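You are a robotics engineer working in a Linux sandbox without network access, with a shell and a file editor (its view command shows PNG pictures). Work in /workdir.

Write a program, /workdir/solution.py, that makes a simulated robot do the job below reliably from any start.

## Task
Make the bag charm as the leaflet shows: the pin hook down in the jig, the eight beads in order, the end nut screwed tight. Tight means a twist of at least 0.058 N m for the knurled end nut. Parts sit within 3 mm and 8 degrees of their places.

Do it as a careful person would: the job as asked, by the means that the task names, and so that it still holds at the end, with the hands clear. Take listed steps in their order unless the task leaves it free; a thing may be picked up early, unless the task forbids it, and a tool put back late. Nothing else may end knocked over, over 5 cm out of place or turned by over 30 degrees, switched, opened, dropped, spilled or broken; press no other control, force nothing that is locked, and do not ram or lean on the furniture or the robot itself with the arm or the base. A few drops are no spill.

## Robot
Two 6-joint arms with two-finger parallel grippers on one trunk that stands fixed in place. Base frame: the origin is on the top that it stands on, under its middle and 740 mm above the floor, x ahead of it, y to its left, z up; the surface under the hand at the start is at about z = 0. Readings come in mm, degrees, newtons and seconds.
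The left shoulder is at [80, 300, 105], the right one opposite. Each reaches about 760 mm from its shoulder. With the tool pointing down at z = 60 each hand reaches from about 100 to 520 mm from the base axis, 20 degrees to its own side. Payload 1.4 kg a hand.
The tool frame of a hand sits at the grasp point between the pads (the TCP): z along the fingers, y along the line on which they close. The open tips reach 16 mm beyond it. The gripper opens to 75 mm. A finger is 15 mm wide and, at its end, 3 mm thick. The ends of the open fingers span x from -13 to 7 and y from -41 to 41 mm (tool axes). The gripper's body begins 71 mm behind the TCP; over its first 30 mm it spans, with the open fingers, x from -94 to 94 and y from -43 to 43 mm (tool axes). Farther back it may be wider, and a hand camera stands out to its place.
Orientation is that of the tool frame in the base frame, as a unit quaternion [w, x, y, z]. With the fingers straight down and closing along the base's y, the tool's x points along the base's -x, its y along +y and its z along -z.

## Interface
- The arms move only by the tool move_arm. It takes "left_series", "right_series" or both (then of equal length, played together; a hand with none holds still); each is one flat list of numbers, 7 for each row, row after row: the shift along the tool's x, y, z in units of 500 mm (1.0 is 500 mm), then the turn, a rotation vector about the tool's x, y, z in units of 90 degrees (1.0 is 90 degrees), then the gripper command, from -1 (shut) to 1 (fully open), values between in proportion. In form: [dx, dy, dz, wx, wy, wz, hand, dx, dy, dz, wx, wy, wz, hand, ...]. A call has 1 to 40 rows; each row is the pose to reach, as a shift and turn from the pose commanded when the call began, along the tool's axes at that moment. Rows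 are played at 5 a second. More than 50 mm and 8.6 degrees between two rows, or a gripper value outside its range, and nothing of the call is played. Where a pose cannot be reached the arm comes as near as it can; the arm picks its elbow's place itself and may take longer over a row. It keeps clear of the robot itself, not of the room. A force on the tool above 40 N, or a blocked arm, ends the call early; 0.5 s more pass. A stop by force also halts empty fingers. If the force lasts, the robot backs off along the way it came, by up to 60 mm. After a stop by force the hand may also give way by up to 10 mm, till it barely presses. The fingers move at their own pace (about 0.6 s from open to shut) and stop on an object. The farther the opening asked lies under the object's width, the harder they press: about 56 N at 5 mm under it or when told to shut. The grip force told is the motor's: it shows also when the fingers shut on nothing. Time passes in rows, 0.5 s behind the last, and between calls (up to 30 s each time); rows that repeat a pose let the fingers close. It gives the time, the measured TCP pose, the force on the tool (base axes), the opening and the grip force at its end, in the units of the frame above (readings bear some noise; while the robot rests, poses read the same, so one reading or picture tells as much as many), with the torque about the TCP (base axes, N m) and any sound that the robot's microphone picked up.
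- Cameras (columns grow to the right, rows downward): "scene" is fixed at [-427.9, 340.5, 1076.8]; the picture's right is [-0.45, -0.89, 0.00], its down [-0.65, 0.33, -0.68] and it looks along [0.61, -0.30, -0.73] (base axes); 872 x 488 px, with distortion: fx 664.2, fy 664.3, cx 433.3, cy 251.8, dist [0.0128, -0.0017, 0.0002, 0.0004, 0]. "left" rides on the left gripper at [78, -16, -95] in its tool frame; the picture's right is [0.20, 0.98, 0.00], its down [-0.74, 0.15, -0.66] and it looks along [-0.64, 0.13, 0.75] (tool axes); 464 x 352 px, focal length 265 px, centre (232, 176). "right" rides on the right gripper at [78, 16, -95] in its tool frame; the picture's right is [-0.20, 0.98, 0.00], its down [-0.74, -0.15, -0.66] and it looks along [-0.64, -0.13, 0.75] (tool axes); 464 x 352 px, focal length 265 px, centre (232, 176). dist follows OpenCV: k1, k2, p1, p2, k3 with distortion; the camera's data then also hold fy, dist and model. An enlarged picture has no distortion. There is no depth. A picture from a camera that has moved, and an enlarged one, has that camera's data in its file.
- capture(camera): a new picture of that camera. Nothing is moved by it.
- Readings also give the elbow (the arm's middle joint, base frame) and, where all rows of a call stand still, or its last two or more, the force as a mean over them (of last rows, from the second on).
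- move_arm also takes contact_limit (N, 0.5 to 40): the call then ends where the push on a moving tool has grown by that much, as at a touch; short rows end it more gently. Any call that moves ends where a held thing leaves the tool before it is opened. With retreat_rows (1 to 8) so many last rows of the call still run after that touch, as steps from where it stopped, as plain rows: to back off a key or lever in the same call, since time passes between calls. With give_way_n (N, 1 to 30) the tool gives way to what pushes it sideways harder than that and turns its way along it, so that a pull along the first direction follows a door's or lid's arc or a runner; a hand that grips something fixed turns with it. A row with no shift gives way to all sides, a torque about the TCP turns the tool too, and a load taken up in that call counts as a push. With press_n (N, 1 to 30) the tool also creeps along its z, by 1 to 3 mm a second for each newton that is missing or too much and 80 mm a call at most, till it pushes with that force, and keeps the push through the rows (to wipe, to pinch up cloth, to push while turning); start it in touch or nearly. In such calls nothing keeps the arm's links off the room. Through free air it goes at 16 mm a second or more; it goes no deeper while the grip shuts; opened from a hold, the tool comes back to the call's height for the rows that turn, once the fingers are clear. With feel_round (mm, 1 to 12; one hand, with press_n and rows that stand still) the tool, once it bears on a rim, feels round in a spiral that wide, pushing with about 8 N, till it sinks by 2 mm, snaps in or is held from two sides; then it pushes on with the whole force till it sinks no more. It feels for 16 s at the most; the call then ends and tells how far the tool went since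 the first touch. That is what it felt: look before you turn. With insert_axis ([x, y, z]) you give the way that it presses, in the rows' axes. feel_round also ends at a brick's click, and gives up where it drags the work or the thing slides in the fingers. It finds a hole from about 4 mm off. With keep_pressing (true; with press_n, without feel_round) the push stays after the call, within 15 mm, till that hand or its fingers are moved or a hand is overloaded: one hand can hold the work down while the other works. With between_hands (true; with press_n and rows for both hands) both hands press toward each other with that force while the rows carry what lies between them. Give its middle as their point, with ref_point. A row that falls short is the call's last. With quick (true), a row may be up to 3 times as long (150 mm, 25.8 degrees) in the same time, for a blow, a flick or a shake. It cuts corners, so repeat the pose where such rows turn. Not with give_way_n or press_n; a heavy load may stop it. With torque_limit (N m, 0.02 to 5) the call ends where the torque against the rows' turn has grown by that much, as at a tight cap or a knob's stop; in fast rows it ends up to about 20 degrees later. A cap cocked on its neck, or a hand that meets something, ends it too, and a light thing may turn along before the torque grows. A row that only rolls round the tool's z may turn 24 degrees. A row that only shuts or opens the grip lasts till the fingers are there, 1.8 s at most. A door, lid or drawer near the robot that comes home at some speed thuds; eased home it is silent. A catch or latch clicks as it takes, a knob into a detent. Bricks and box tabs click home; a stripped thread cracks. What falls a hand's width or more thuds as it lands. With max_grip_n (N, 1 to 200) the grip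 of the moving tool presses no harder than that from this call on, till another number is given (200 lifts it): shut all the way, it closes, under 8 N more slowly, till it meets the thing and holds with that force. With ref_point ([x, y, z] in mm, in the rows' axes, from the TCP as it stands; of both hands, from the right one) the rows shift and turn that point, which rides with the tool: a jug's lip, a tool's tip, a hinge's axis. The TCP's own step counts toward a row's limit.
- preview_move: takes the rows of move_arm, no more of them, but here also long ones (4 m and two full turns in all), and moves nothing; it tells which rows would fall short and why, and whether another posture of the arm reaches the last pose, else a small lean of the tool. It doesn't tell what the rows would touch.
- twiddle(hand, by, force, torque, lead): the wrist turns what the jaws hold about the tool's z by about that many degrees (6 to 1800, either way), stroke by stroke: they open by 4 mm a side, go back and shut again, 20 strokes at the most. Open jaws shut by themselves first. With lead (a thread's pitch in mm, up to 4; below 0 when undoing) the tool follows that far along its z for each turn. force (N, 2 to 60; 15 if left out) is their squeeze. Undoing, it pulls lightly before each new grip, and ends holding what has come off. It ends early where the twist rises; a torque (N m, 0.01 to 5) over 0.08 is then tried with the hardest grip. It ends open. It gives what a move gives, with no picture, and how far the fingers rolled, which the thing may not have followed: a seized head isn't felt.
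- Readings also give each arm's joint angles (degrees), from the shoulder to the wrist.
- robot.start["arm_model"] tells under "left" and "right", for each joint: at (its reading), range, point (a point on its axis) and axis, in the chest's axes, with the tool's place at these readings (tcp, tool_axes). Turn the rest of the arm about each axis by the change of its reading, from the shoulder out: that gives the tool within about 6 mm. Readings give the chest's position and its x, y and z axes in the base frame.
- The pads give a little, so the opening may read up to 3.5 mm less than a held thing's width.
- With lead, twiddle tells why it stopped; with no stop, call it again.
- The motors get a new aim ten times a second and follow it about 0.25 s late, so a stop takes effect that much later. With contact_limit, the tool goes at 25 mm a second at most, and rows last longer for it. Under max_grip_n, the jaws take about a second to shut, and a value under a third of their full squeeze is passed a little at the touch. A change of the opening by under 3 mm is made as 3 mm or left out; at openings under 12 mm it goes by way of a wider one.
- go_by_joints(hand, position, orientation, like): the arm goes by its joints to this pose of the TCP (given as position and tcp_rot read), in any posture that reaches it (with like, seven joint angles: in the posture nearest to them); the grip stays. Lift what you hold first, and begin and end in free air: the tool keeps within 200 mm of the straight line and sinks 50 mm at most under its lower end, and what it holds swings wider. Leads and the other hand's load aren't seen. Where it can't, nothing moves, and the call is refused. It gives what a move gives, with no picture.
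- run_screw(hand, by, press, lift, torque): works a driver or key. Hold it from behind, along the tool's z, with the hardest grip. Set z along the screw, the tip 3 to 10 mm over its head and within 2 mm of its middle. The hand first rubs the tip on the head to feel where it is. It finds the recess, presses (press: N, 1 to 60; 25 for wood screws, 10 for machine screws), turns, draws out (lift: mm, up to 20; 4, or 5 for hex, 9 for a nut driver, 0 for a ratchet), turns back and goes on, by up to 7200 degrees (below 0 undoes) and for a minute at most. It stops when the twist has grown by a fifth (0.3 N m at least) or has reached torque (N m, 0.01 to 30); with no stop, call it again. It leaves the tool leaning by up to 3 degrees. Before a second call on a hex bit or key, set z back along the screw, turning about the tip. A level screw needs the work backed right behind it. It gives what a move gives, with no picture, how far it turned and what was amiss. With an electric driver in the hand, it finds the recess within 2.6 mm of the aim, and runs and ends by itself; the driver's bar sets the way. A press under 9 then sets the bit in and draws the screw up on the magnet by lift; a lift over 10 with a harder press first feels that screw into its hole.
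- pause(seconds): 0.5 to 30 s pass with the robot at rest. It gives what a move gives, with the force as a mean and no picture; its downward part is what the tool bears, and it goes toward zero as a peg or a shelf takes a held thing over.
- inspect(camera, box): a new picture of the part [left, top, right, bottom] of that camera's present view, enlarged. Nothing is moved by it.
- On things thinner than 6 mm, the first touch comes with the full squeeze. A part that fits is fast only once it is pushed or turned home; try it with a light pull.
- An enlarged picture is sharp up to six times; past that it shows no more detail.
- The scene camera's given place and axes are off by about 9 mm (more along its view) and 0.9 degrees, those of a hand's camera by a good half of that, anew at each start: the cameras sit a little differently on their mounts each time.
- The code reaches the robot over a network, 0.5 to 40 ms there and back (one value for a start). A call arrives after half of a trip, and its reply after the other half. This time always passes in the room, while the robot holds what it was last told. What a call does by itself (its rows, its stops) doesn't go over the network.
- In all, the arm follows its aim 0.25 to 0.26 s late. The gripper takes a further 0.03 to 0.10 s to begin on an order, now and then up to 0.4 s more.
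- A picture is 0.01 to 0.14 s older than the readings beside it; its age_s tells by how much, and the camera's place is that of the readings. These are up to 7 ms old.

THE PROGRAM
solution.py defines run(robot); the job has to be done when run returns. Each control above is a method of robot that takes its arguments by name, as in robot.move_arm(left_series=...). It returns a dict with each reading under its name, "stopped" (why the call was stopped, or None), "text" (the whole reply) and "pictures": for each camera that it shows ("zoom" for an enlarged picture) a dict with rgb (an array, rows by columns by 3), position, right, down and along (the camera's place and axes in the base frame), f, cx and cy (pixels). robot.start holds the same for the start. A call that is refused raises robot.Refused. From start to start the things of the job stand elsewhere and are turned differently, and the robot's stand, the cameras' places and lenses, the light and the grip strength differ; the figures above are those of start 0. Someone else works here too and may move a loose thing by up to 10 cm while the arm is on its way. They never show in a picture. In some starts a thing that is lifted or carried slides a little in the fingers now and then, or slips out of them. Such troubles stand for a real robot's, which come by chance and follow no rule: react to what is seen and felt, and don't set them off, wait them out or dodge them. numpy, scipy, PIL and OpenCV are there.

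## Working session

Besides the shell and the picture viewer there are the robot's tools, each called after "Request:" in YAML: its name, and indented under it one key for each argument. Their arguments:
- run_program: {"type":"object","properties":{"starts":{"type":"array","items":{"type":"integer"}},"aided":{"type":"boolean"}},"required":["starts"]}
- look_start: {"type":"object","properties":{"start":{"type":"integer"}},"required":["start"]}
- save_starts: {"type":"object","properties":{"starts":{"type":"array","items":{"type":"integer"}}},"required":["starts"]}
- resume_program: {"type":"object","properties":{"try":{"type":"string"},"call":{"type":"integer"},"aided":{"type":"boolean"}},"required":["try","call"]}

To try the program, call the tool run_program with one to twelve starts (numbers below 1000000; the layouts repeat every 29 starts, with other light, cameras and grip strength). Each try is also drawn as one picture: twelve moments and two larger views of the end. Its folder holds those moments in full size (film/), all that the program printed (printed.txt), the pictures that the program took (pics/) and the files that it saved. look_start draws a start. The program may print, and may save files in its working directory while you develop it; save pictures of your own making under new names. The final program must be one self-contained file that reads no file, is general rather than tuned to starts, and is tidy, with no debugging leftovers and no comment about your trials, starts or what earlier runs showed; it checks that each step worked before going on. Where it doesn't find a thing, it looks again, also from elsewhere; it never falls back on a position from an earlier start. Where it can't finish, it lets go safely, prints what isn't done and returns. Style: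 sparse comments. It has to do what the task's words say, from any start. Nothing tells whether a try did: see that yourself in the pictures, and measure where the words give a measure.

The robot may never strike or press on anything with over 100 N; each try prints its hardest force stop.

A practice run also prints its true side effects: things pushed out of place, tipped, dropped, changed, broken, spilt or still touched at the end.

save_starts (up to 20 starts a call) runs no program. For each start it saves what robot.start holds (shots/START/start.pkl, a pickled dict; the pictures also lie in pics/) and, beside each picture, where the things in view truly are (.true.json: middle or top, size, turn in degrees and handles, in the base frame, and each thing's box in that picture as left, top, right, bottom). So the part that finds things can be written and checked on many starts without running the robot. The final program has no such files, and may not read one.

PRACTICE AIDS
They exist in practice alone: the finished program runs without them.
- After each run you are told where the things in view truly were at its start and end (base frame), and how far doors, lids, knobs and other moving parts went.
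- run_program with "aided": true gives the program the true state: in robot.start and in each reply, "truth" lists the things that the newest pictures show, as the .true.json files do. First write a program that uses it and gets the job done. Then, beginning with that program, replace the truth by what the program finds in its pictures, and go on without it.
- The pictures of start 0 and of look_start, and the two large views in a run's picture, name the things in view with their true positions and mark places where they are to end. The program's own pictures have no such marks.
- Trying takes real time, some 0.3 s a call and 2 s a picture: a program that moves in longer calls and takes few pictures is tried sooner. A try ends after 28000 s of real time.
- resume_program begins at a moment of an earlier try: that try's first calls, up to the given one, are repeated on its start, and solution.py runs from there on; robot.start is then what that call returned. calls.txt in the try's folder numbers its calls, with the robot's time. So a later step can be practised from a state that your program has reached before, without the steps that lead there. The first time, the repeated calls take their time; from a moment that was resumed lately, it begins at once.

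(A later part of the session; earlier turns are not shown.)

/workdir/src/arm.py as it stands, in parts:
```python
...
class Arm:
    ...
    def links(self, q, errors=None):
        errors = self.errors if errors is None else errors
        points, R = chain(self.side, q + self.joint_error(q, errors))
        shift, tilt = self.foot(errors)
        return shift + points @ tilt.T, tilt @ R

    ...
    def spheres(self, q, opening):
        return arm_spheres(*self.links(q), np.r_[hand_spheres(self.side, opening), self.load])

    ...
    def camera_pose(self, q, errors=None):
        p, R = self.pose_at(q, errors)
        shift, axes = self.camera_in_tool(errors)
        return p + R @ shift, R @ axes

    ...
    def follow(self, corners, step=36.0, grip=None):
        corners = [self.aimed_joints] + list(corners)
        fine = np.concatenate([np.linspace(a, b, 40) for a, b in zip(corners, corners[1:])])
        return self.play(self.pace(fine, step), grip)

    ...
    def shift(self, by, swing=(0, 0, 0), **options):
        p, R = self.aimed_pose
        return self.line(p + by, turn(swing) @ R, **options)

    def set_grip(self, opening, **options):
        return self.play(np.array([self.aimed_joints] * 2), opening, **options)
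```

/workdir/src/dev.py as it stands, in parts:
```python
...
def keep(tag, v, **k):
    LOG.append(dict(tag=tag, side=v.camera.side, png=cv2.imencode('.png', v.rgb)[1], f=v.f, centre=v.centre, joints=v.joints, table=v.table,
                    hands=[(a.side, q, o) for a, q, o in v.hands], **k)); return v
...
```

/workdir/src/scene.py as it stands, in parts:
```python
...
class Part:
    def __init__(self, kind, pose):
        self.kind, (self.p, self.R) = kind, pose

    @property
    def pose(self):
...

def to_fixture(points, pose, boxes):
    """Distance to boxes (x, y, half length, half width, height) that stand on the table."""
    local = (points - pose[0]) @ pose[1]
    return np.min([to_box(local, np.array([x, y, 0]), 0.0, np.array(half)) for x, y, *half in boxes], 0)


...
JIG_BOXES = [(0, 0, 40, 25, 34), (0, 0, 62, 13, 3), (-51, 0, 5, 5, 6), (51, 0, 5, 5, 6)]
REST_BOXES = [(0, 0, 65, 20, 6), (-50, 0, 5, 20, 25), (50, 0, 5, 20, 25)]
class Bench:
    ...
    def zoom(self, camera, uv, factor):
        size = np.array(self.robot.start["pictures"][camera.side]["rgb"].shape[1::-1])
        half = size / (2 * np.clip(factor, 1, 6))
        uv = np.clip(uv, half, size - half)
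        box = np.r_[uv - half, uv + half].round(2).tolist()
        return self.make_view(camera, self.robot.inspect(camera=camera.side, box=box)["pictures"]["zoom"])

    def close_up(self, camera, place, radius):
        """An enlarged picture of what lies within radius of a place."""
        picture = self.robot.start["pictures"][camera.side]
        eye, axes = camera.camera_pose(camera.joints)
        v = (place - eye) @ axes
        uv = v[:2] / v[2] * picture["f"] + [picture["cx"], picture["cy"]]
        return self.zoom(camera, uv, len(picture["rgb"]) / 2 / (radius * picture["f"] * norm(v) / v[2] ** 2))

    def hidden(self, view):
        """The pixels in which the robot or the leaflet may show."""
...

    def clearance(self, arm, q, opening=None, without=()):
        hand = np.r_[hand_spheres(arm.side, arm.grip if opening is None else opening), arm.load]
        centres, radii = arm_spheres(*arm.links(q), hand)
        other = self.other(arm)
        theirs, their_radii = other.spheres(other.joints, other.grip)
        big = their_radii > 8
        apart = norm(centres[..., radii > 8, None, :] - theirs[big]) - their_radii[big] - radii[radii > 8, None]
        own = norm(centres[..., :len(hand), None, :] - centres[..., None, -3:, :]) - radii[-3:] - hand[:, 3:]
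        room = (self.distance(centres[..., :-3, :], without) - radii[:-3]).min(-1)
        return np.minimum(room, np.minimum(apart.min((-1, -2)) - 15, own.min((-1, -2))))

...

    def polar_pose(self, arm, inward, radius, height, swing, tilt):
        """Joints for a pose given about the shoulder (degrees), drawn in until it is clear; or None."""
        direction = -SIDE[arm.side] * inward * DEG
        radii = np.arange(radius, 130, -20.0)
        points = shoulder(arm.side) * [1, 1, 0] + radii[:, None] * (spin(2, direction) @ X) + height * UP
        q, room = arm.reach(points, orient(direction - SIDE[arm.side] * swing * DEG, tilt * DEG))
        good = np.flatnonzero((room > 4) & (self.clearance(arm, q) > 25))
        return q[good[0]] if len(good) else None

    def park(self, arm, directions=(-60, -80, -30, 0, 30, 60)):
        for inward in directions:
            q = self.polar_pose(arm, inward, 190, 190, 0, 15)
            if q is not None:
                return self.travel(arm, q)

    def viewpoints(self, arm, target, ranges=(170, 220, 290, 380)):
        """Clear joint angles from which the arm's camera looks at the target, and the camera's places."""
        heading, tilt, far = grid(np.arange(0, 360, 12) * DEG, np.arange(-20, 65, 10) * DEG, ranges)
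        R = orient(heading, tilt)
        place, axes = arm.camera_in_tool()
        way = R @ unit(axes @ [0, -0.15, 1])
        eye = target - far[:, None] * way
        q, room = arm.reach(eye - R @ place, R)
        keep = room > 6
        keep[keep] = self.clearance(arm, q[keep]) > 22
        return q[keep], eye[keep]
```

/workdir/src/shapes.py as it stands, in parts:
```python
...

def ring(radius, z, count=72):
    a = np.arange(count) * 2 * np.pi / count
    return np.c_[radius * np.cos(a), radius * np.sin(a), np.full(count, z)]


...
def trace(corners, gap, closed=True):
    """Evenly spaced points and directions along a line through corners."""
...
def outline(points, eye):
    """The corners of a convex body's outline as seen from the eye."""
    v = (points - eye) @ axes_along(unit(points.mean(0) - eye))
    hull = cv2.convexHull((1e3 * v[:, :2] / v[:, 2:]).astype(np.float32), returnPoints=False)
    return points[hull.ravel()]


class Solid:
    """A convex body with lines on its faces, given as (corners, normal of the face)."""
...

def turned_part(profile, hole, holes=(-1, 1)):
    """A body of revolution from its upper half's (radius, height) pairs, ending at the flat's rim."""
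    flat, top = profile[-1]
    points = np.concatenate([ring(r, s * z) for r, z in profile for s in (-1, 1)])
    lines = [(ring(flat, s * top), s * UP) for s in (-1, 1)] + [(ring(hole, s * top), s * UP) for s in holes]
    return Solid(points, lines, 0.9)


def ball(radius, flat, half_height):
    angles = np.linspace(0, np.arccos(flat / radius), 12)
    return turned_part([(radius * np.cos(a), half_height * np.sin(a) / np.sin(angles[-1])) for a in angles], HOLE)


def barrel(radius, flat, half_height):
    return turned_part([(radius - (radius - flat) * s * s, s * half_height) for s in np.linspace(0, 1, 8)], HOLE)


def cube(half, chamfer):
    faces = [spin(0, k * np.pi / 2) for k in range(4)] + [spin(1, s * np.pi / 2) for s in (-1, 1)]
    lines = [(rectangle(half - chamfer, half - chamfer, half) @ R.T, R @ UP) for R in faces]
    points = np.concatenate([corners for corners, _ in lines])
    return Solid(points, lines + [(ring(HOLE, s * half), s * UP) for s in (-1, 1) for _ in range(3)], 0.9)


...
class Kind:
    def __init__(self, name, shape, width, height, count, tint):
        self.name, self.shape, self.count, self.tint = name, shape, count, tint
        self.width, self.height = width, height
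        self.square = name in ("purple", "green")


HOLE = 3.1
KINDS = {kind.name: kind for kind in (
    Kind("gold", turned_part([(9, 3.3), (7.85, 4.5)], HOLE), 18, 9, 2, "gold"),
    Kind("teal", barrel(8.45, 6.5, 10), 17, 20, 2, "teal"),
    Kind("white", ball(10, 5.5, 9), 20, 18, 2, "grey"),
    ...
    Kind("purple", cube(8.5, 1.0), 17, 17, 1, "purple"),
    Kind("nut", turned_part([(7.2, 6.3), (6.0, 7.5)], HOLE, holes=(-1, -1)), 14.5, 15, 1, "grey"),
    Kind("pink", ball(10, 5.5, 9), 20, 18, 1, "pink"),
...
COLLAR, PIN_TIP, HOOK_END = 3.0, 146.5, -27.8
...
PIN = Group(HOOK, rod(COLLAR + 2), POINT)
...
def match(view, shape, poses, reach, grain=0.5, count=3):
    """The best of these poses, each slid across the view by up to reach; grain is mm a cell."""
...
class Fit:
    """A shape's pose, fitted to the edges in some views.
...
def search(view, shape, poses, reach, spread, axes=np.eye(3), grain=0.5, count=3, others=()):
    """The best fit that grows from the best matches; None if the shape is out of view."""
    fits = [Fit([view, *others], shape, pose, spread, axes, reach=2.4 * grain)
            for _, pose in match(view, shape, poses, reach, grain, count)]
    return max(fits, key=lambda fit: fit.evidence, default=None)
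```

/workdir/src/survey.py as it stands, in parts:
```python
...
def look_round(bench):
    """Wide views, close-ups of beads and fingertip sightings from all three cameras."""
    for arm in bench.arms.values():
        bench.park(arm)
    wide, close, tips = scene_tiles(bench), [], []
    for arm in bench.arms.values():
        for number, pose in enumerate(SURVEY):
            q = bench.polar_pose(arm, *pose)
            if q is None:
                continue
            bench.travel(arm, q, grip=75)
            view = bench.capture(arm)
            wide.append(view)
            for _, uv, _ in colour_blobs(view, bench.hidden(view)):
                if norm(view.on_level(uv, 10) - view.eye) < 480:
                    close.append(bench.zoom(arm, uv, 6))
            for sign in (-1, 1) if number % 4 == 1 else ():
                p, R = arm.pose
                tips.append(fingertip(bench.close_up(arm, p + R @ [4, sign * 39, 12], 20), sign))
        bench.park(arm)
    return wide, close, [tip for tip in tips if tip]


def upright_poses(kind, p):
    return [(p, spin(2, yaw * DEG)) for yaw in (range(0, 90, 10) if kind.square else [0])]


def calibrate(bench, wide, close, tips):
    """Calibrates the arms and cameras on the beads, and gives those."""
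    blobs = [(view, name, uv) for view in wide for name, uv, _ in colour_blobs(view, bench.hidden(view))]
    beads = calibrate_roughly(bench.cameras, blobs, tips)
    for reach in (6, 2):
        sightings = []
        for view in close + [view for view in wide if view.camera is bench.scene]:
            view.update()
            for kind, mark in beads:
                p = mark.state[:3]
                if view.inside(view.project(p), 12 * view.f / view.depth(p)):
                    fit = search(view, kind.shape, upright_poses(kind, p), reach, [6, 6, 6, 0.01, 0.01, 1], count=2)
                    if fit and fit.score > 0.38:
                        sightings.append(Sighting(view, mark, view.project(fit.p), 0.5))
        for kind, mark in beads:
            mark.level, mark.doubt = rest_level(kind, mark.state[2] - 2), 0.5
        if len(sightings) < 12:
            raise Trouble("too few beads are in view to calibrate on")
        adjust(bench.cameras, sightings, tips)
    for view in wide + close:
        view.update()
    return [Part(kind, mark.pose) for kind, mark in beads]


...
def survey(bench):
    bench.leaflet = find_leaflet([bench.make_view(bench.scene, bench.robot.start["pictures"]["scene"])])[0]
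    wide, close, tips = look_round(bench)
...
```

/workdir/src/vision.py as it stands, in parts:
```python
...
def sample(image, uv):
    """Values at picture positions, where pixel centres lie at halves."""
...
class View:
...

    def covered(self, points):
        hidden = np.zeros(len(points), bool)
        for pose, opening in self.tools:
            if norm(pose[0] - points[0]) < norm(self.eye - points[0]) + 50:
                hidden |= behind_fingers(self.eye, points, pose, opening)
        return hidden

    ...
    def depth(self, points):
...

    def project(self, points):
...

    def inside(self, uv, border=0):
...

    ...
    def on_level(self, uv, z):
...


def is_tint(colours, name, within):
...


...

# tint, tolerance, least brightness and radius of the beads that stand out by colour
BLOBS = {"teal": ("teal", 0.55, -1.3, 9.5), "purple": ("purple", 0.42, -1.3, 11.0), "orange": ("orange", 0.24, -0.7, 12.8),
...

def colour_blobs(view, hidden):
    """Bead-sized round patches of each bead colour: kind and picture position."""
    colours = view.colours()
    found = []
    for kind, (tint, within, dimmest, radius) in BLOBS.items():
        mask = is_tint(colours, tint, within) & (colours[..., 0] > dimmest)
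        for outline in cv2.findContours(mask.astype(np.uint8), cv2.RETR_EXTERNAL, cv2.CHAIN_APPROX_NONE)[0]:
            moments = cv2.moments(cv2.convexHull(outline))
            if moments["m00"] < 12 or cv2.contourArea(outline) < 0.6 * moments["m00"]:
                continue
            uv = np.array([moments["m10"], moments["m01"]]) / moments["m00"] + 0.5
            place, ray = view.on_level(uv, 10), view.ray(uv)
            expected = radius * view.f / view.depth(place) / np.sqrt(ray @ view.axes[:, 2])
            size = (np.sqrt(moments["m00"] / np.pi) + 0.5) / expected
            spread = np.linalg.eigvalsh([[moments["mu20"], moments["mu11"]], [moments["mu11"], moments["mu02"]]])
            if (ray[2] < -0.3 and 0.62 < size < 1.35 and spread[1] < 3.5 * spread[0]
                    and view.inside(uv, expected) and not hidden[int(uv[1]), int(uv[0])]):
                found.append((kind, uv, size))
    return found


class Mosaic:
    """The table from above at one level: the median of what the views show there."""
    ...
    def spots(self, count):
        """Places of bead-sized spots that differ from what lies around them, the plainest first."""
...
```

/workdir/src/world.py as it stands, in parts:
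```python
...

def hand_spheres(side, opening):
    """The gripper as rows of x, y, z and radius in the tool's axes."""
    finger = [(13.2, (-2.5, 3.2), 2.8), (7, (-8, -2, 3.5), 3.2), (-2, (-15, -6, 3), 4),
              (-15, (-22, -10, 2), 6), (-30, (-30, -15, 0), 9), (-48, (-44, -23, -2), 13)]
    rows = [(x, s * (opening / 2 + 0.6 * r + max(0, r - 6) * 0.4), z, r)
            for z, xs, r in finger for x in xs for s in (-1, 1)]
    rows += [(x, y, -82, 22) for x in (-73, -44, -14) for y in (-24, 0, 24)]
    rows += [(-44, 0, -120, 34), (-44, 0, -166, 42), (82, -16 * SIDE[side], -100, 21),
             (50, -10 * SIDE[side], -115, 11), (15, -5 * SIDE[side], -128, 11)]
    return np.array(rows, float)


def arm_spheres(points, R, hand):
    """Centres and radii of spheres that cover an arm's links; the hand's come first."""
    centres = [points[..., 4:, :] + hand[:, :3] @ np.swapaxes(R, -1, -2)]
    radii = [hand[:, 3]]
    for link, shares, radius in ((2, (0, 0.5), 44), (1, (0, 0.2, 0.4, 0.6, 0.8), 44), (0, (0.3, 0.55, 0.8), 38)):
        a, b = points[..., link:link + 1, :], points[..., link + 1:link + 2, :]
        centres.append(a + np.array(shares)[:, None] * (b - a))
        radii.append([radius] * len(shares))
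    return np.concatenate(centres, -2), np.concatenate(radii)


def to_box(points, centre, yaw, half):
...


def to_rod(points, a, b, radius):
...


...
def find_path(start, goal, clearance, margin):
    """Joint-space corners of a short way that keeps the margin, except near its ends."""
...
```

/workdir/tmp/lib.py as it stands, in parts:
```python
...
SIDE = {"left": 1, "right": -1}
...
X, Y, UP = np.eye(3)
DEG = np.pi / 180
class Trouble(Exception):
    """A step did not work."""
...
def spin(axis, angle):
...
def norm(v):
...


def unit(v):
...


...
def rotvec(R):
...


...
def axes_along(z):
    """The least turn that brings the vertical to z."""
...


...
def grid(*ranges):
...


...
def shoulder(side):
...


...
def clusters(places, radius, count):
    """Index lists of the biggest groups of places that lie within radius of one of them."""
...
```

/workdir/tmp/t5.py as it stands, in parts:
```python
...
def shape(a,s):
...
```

View /workdir/tmp/a.png

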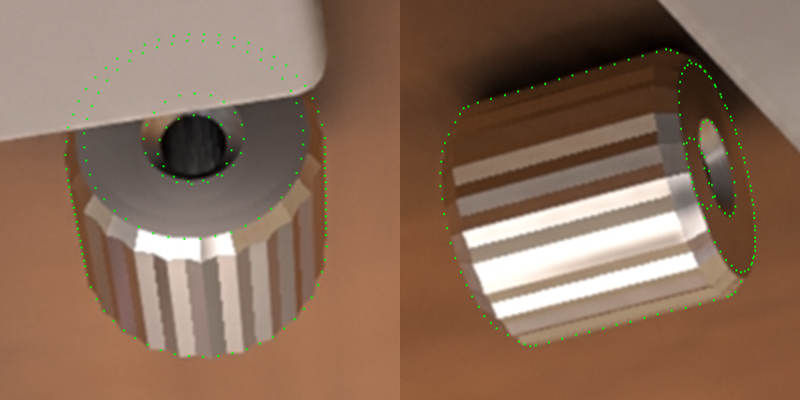

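```bash
cd /workdir && python - <<'E'
s=open('src/shapes.py').read()
s=s.replace('''Kind("nut", turned_part([(7.2, 6.3), (6.0, 7.5)], HOLE, holes=(-1, -1)), 14.5, 15, 1, "grey")''','''Kind("nut", turned_part([(7.55, 6.35), (6.35, 7.6)], holes=()), 15, 15, 1)''')
s=s.replace("def turned_part(profile, hole, holes=(-1, 1)):","def turned_part(profile, holes=(-1, 1)):").replace("[(ring(hole, s * top), s * UP) for s in holes]","[(ring(HOLE, s * top), s * UP) for s in holes]")
s=s.replace("for a in angles], HOLE)","for a in angles])").replace("for s in np.linspace(0, 1, 8)], HOLE)","for s in np.linspace(0, 1, 8)])").replace("(7.85, 4.5)], HOLE)","(7.85, 4.5)])")
s=s.replace('''    return Solid(points, lines + [(ring(HOLE, s * half), s * UP) for s in (-1, 1) for _ in range(3)], 0.9)''','''    return Solid(points, lines, 0.9)''')
s=s.replace('''    points = np.concatenate([corners for corners, _ in lines])
    return Solid(points, lines, 0.9)''','''    return Solid(np.concatenate([corners for corners, _ in lines]), lines, 0.9)''')
import re
s=re.sub(r', "(gold|teal|grey|orange|purple|pink|green)"\)(,|\)\})\n',r')\2\n',s)
s=s.replace('''    def __init__(self, name, shape, width, height, count, tint):
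        self.name, self.shape, self.count, self.tint = name, shape, count, tint
''','''    def __init__(self, name, shape, width, height, count):
        self.name, self.shape, self.count = name, shape, count
''')
s=s.replace("HOLE = 3.1\n","").replace("def ring(radius","HOLE = 3.1\n\n\ndef ring(radius",1).replace("fitting\n\nHOLE","fitting\n\nHOLE")
open('src/shapes.py','w').write(s)

s=open('src/vision.py').read()
a=s.index("# tint, tolerance, least"); b=s.index("def colour_blobs")
s=s[:a]+'''# tint, tolerance, range of brightness and radius of the beads that stand out by colour
BLOBS = {"teal": ("teal", 0.55, -1.3, 2, 9.5), "purple": ("purple", 0.42, -1.3, 2, 11.0),
         "orange": ("orange", 0.24, -0.7, 2, 12.8), "pink": ("pink", 0.19, -0.2, 2, 10.3),
         "green": ("green", 0.38, -1.0, 2, 11.0), "white": ("grey", 0.17, 0.25, 2, 10.3),
         "gold": ("gold", 0.23, -0.2, 2, 8.5), "black": ("grey", 0.25, -3, -0.4, 10.0)}


def bead_coloured(colours, name):
    tint, within, dimmest, brightest, _ = BLOBS[name]
    return is_tint(colours, tint, within) & (colours[..., 0] > dimmest) & (colours[..., 0] < brightest)


'''+s[b:]
s=s.replace('''    for kind, (tint, within, dimmest, radius) in BLOBS.items():
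        mask = is_tint(colours, tint, within) & (colours[..., 0] > dimmest)
''','''    for kind, (*_, radius) in BLOBS.items():
        mask = bead_coloured(colours, kind)
''')
s=s.replace('''    def covered(self, points):''','''    def slide(self, by):
        self.eye = self.eye + by
        self.tools = [((p + by * (hand[0] is self.camera), R), opening)
                      for hand, ((p, R), opening) in zip(self.hands, self.tools)]

    def covered(self, points):''')
open('src/vision.py','w').write(s)

s=open('src/world.py').read()
a=s.index("def hand_spheres"); b=s.index("def arm_spheres")
s=s[:a]+'''def hand_spheres(side, opening):
    """The gripper as rows of x, y, z and radius in the tool's axes."""
    finger = [(14.4, (-3.5, 0.5, 4.4), 1.6), (10, (-7, -1, 4.6), 1.9), (5, (-11.5, -3.5, 4.6), 2.2),
              (-1, (-16, -6, 4.3), 2.6), (-8, (-20, -8, 3.5), 3.5), (-17, (-23, -10, 2), 6),
              (-30, (-30, -15, 0), 9), (-48, (-44, -23, -2), 13)]
    rows = [(x, s * (opening / 2 + r), z, r) for z, xs, r in finger for x in xs for s in (-1, 1)]
    rows += [(x, y, -86, 19) for x in (-77, -55, -33, -11) for y in (-26, 0, 26)]
    rows += [(-44, 0, -120, 34), (-44, 0, -166, 42), (82, -16 * SIDE[side], -100, 21),
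             (50, -10 * SIDE[side], -115, 11), (15, -5 * SIDE[side], -128, 11)]
    return np.array(rows, float)


'''+s[b:]
open('src/world.py','w').write(s)

s=open('src/arm.py').read()
s=s.replace('''    def set_grip(''','''    def go(self, p, R=None, tolerance=0.7, tries=3, **options):
        """Moves straight until the pose that is read is the given one."""
        R = self.pose[1] if R is None else R
        for _ in range(tries):
            why = self.shift(p - self.pose[0], rotvec(R @ self.pose[1].T), **options)
            if why or norm(p - self.pose[0]) < tolerance:
                return why

    def set_grip(''')
open('src/arm.py','w').write(s)

s=open('src/scene.py').read()
s=s.replace('''def to_fixture(''','''class Pin(Part):
    def __init__(self, pose):
        super().__init__(None, pose)

    def at(self, z):
        return self.p + z * self.R[:, 2]

    def distance(self, points):
        hook = to_box((points - self.p) @ self.R, -12.5 * UP, 0.0, np.array([7.5, 6, 15.5]))
        return np.minimum(hook, to_rod(points, self.p, self.at(PIN_TIP), 1.5))


def to_fixture(''')
a=s.index("    def clearance("); b=s.index("    def polar_pose")
s=s[:a]+'''    def clearance(self, arm, q, opening=None, without=(), load=None):
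        """The least gap between the arm with its load and anything else; the other arm may be left out."""
        hand = np.r_[hand_spheres(arm.side, arm.grip if opening is None else opening), arm.load if load is None else load]
        centres, radii = arm_spheres(*arm.links(q), hand)
        room = (self.distance(centres[..., :-3, :], without) - radii[:-3]).min(-1)
        bulky = (radii > 8) | (np.arange(len(radii)) % 5 == 0)
        on_hand = np.flatnonzero(bulky[:len(hand)])
        own = norm(centres[..., on_hand, None, :] - centres[..., None, -3:, :]) - radii[-3:] - radii[on_hand, None]
        room = np.minimum(room, own.min((-1, -2)) + 10)
        if not any(self.other(arm) is thing for thing in without):
            room = np.minimum(room, (self.to_arm(self.other(arm), centres[..., bulky, :]) - radii[bulky]).min(-1) - 15)
        return room

    def to_arm(self, arm, points, q=None):
        centres, radii = arm.spheres(arm.joints if q is None else q, arm.grip)
        bulky = (radii > 5) | (np.arange(len(radii)) % 5 == 0)
        return (norm(points[..., None, :] - centres[bulky]) - radii[bulky]).min(-1)

    def sight(self, eyes, target, arms, without=(), skip=5.0):
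        """How clear the lines from eyes to the target are: the least gap beside them, per distance from it."""
        steps = skip + np.array([0, 3, 7, 12, 20, 30, 45, 60, 80, 100, 125, 150, 180, 220, 270, 330, 400, 480])
        steps = np.minimum(steps, norm(eyes - target)[..., None] - 40)
        points = target + unit(eyes - target)[..., None, :] * steps[..., None]
        gaps = np.min([self.distance(points, without)] + [self.to_arm(arm, points) for arm in arms], 0)
        return (gaps / np.minimum(steps, 60)).min(-1)

    def travel(self, arm, q, margin=22.0, **options):
        """Takes the arm to these joint angles; the other arm gives way if it has to."""
        other = self.other(arm)
        if self.clearance(arm, q) < min(margin, self.clearance(arm, q, without=[other])):
            self.park(other, q)
        try:
            path = find_path(arm.joints, q, lambda qs: self.clearance(arm, qs), margin)
        except Trouble:
            self.park(other, q)
            path = find_path(arm.joints, q, lambda qs: self.clearance(arm, qs), margin / 2)
        return arm.follow(path[1:], **options)

'''+s[b:]
a=s.index("    def park("); b=s.index("    def viewpoints")
s=s[:a]+'''    def park(self, arm, others_goal=None):
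        """Folds the arm beside its foot, clear of where the other arm is to go."""
        other = self.other(arm)
        for inward in (-60, -80, -30, 0, 30, 60, -110, 90):
            q = self.polar_pose(arm, inward, 190, 190, 0, 15)
            if q is None:
                continue
            centres, radii = arm.spheres(q, arm.grip)
            if others_goal is None or (self.to_arm(other, centres, others_goal) - radii).min() > 45:
                return arm.follow(find_path(arm.joints, q, lambda qs: self.clearance(arm, qs), 22)[1:])

'''+s[b:]
s=s.replace('''    def viewpoints(self, arm, target, ranges=(170, 220, 290, 380)):
        """Clear joint angles from which the arm's camera looks at the target, and the camera's places."""
        heading, tilt, far = grid(np.arange(0, 360, 12) * DEG, np.arange(-20, 65, 10) * DEG, ranges)''','''    def look(self, arm, target, merit, ranges=(180, 230, 290, 360), without=(), skip=5.0, ease=0.15):
        """Points the arm's camera at the target from the clear place whose direction has most merit."""
        heading, tilt, far = grid(np.arange(0, 360, 10) * DEG, np.arange(-20, 75, 10) * DEG, ranges)''')
s=s.replace('''        keep[keep] = self.clearance(arm, q[keep]) > 22
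        return q[keep], eye[keep]
''','''        keep[keep] = self.clearance(arm, q[keep], 75) > 25
        if not keep.any():
            raise Trouble("no place to look from")
        q, eye, far, way = q[keep], eye[keep], far[keep], way[keep]
        clear = np.minimum(self.sight(eye, target, [self.other(arm)], without, skip), 0.15)
        score = merit(-way) + 8 * clear - far / 700 - ease * np.abs(q - arm.joints).max(1)
        best = q[score.argmax()]
        if np.abs(best - arm.joints).max() > 4 * DEG or arm.grip < 70:
            self.travel(arm, best, grip=75)
''')
open('src/scene.py','w').write(s)

s=open('src/survey.py').read()
s=s.replace('''    return [Part(kind, mark.pose) for kind, mark in beads]''','''    return [Part(kind, mark.pose) for kind, mark in beads if any(s.mark is mark for s in sightings)]''')
s=s.replace('''            for _, uv, _ in colour_blobs(view, bench.hidden(view)):
                if norm(view.on_level(uv, 10) - view.eye) < 480:
                    close.append(bench.zoom(arm, uv, 6))
''','''            spots = [uv for _, uv, _ in colour_blobs(view, bench.hidden(view))]
            close += [bench.zoom(arm, uv, 6) for uv in spots if norm(view.on_level(uv, 10) - view.eye) < 480]
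''')
open('src/survey.py','w').write(s)
E
cat > src/find.py <<'E'


# ---------------------------------------------------------- finding things

def resting_poses(kind, p):
    if kind.square:
        return upright_poses(kind, p)
    slants = [(0, 0)] + [(tilt, yaw) for tilt, step in ((25, 60), (50, 36), (70, 30)) for yaw in range(0, 360, step)]
    return [(p, spin(2, yaw * DEG) @ spin(1, tilt * DEG)) for tilt, yaw in slants + [(90, y) for y in range(0, 180, 15)]]


def lowest(kind, pose):
    return pose[0][2] + (kind.shape.points @ pose[1][2]).min()


def has_colour(view, kind, pose):
    """Whether what shows inside the part's outline is coloured like it."""
    p, R = pose
    rim = trace(outline(p + kind.shape.points @ R.T, view.eye), 2.0)[0]
    points = np.concatenate([p + share * (rim - p) for share in (0.25, 0.5, 0.7, 0.85)])
    points = points[view.inside(view.project(points)) & ~view.covered(points)]
    if len(points) < 10:
        return False
    colours = sample(view.colours(), view.project(points))
    if kind.name == "nut":
        return all(bead_coloured(colours, name).mean() < 0.25 for name in ("teal", "purple", "orange", "pink", "green", "gold"))
    if kind.name == "white":
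        return (is_tint(colours, "grey", 0.25) & (colours[:, 0] > 0)).mean() > 0.35
    return bead_coloured(colours, kind.name).mean() > (0.1 if kind.name == "gold" else 0.25)


def recognise(view, kind, place, reach):
    """The fit of a resting part near a place, or None."""
    grain = max(0.5, 1.2 * view.depth(place) / view.f)
    fits = [Fit([view], kind.shape, pose, [6, 6, 6, 0.25, 0.25, 0.25], reach=2.4 * grain)
            for _, pose in match(view, kind.shape, resting_poses(kind, place), reach, grain, 6)]
    fits = [fit for fit in fits if fit.score > 0.4 and fit.shown > 0.6 and -9 < lowest(kind, fit.pose) < 20
            and has_colour(view, kind, fit.pose)]
    return max(fits, key=lambda fit: fit.evidence, default=None)


def hole_contrast(view, part, direction):
    """How much the middle of a part's face differs from the rest of that face."""
    face, axes = part.p + direction * part.kind.height / 2, axes_along(direction)
    colours = view.colours()
    core, rest = (sample(colours, view.project(face + np.concatenate([ring(r, 0, 16) for r in radii]) @ axes.T))
                  for radii in ((0.6, 1.3, 2.0), (4.0, 5.0)))
    return np.percentile(norm(core - np.median(rest, 0)), 70) - np.median(norm(rest - np.median(rest, 0)))


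def nearest_arm(bench, place):
    arms = [arm for arm in bench.arms.values() if not len(arm.load)]
    return min(arms, key=lambda arm: abs(norm(place[:2] - shoulder(arm.side)[:2]) - 300))


def find_hole(bench, part, view):
    """Turns the nut's or the cube's axes so that the hole opens at its lower end."""
    x, y, z = part.R.T
    faces = sorted([x, y, z, -x, -y, -z] if part.kind.square else [z, -z], key=lambda face: -face[2])
    for _ in range(4):
        for face in list(faces):
            centre = part.p + face * part.kind.height / 2
            if (face @ unit(view.eye - centre) > 0.3 and bench.sight(view.eye, centre, [], [part], 3.0) > 0.15
                    and not view.covered(centre[None])[0]):
                holed = hole_contrast(view, part, face) > 0.2
                faces = [face] if holed else [f for f in faces if f @ face < 0.5 and (f @ face > -0.5 or not part.kind.square)]
                if all(abs(f @ faces[0]) > 0.5 for f in faces) and len(faces) < (3 if part.kind.square else 2):
                    across = min((x, y, z), key=lambda axis: abs(axis @ faces[0]))
                    part.R, part.known = np.c_[across, np.cross(-faces[0], across), -faces[0]], True
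                    return
        arm = nearest_arm(bench, part.p)
        open_faces = [f for f in faces if f[2] > -0.5]
        face = max(open_faces or faces, key=lambda f: bench.sight(part.p + 200 * unit(f + UP), part.p + 8 * f, [], [part], 3.0))
        bench.look(arm, part.p + 8 * face, lambda way: 2 * np.minimum(way @ face, 0.7), without=[part], skip=3.0)
        view = bench.close_up(arm, part.p, 22)
        fit = search(view, part.kind.shape, [part.pose], 8, [4, 4, 4, 0.03, 0.03, 0.03])
        if fit:
            view.slide(part.p - fit.p)
    raise Trouble(f"the hole of the {part.kind.name} part was not seen")


def candidates(bench, kind, views):
    """Places where the views show something that may be this part and is not yet accounted for."""
    masks = [bench.hidden(view) for view in views]
    places = np.reshape([view.on_level(uv, 12) for view, mask in zip(views, masks)
                         for name, uv, _ in colour_blobs(view, mask) if name == kind.name], (-1, 3))
    places = [np.median(places[members], 0) for members in clusters(places, 15, 6)] if len(places) else []
    places += list(Mosaic(views, masks, 13).spots(90))
    things = [part.p for part in bench.parts]
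    fresh = []
    for place in places:
        fixed = [to_fixture(place, pose, boxes) for pose, boxes in ((bench.jig, JIG_BOXES), (bench.rest, REST_BOXES)) if pose]
        if (all(norm(place[:2] - p[:2]) > 15 for p in things) and min(fixed) > 3
                and min(norm(place - shoulder(side)) for side in SIDE) < 740
                and bench.distance(place[None] * [1, 1, 0] + 20 * UP, bench.parts + bench.boards)[0] > 0):
            things.append(place)
            fresh.append(place)
    return fresh


def hunt(bench, kind, views, moves):
    """Checks the candidates in close-ups; an arm goes to look at up to moves of them."""
    places = candidates(bench, kind, views)
    eye = bench.scene.camera_pose(bench.scene.joints)[0]
    scene = views[0] if views[0].camera is bench.scene else bench.zoom(bench.scene, (0, 0), 1)
    whole = bench.zoom(bench.scene, scene.size / 2, 1)
    for by_hand in (False, True):
        for place in places[:moves if by_hand else 30]:
            camera = nearest_arm(bench, place) if by_hand else bench.scene
            try:
                if by_hand:
                    bench.look(camera, place, lambda way: np.minimum(way[:, 2], 0.85), skip=15.0)
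                elif not whole.inside(whole.project(place), 8) or bench.sight(eye, place, bench.arms.values(), skip=15.0) < 0:
                    continue
            except Trouble:
                continue
            fit = recognise(bench.close_up(camera, place, 30), kind, place, 12)
            if fit and all(norm(fit.p - part.p) > 12 for part in bench.parts):
                bench.parts.append(Part(kind, fit.pose))
                return bench.parts[-1]
    return None


def pin_on_rest(bench, views):
    centre, R = bench.rest
    views = [view for view in views if view.inside(view.project(centre), 20) and 50 < view.depth(centre) < 1.5 * view.f]
    poses = [(centre + 21.5 * UP - 63.5 * way, np.c_[UP, np.cross(way, UP), way]) for way in (R[:, 0], -R[:, 0])]
    return max((Fit(views, PIN, pose, [2, 2, 1, 0.02, 0.02, 0.02], reach=3) for pose in poses), key=lambda fit: fit.evidence)
E
python - <<'E'
s=open('/workdir/src/scene.py').read()
s=s.replace("        self.kind, (self.p, self.R) = kind, pose\n","        self.kind, (self.p, self.R) = kind, pose\n        self.known = False\n")
open('/workdir/src/scene.py','w').write(s)
E
grep -n "Kind(" src/shapes.py
```

```text
108:    Kind("gold", turned_part([(9, 3.3), (7.85, 4.5)]), 18, 9, 2),
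109:    Kind("teal", barrel(8.45, 6.5, 10), 17, 20, 2),
110:    Kind("white", ball(10, 5.5, 9), 20, 18, 2),
111:    Kind("orange", ball(12.4, 6.25, 11.55), 25, 23, 1),
112:    Kind("purple", cube(8.5, 1.0), 17, 17, 1),
113:    Kind("nut", turned_part([(7.55, 6.35), (6.35, 7.6)], holes=()), 15, 15, 1),
114:    Kind("pink", ball(10, 5.5, 9), 20, 18, 1),
115:    Kind("green", cube(8.5, 1.0), 17, 17, 1),
116:    Kind("black", barrel(8.45, 6.5, 10), 17, 20, 1))}
```

```bash
cd /workdir && cat build.sh && wc -l src/*.py
```

```text
#!/bin/bash
# build.sh out extra...
out=$1; shift
cat $(for m in kin world arm vision shapes calib scene survey find job; do [ -f src/$m.py ] && echo src/$m.py; done) "$@" > $out
  152 src/arm.py
  125 src/calib.py
   17 src/dev.py
   37 src/devlib.py
   48 src/exp1.py
   23 src/exp2.py
   37 src/exp3.py
   24 src/exp4.py
  128 src/find.py
  146 src/kin.py
   91 src/kin0.py
  199 src/scene.py
  268 src/shapes.py
  106 src/survey.py
  259 src/vision.py
   77 src/world.py
 1737 total
```

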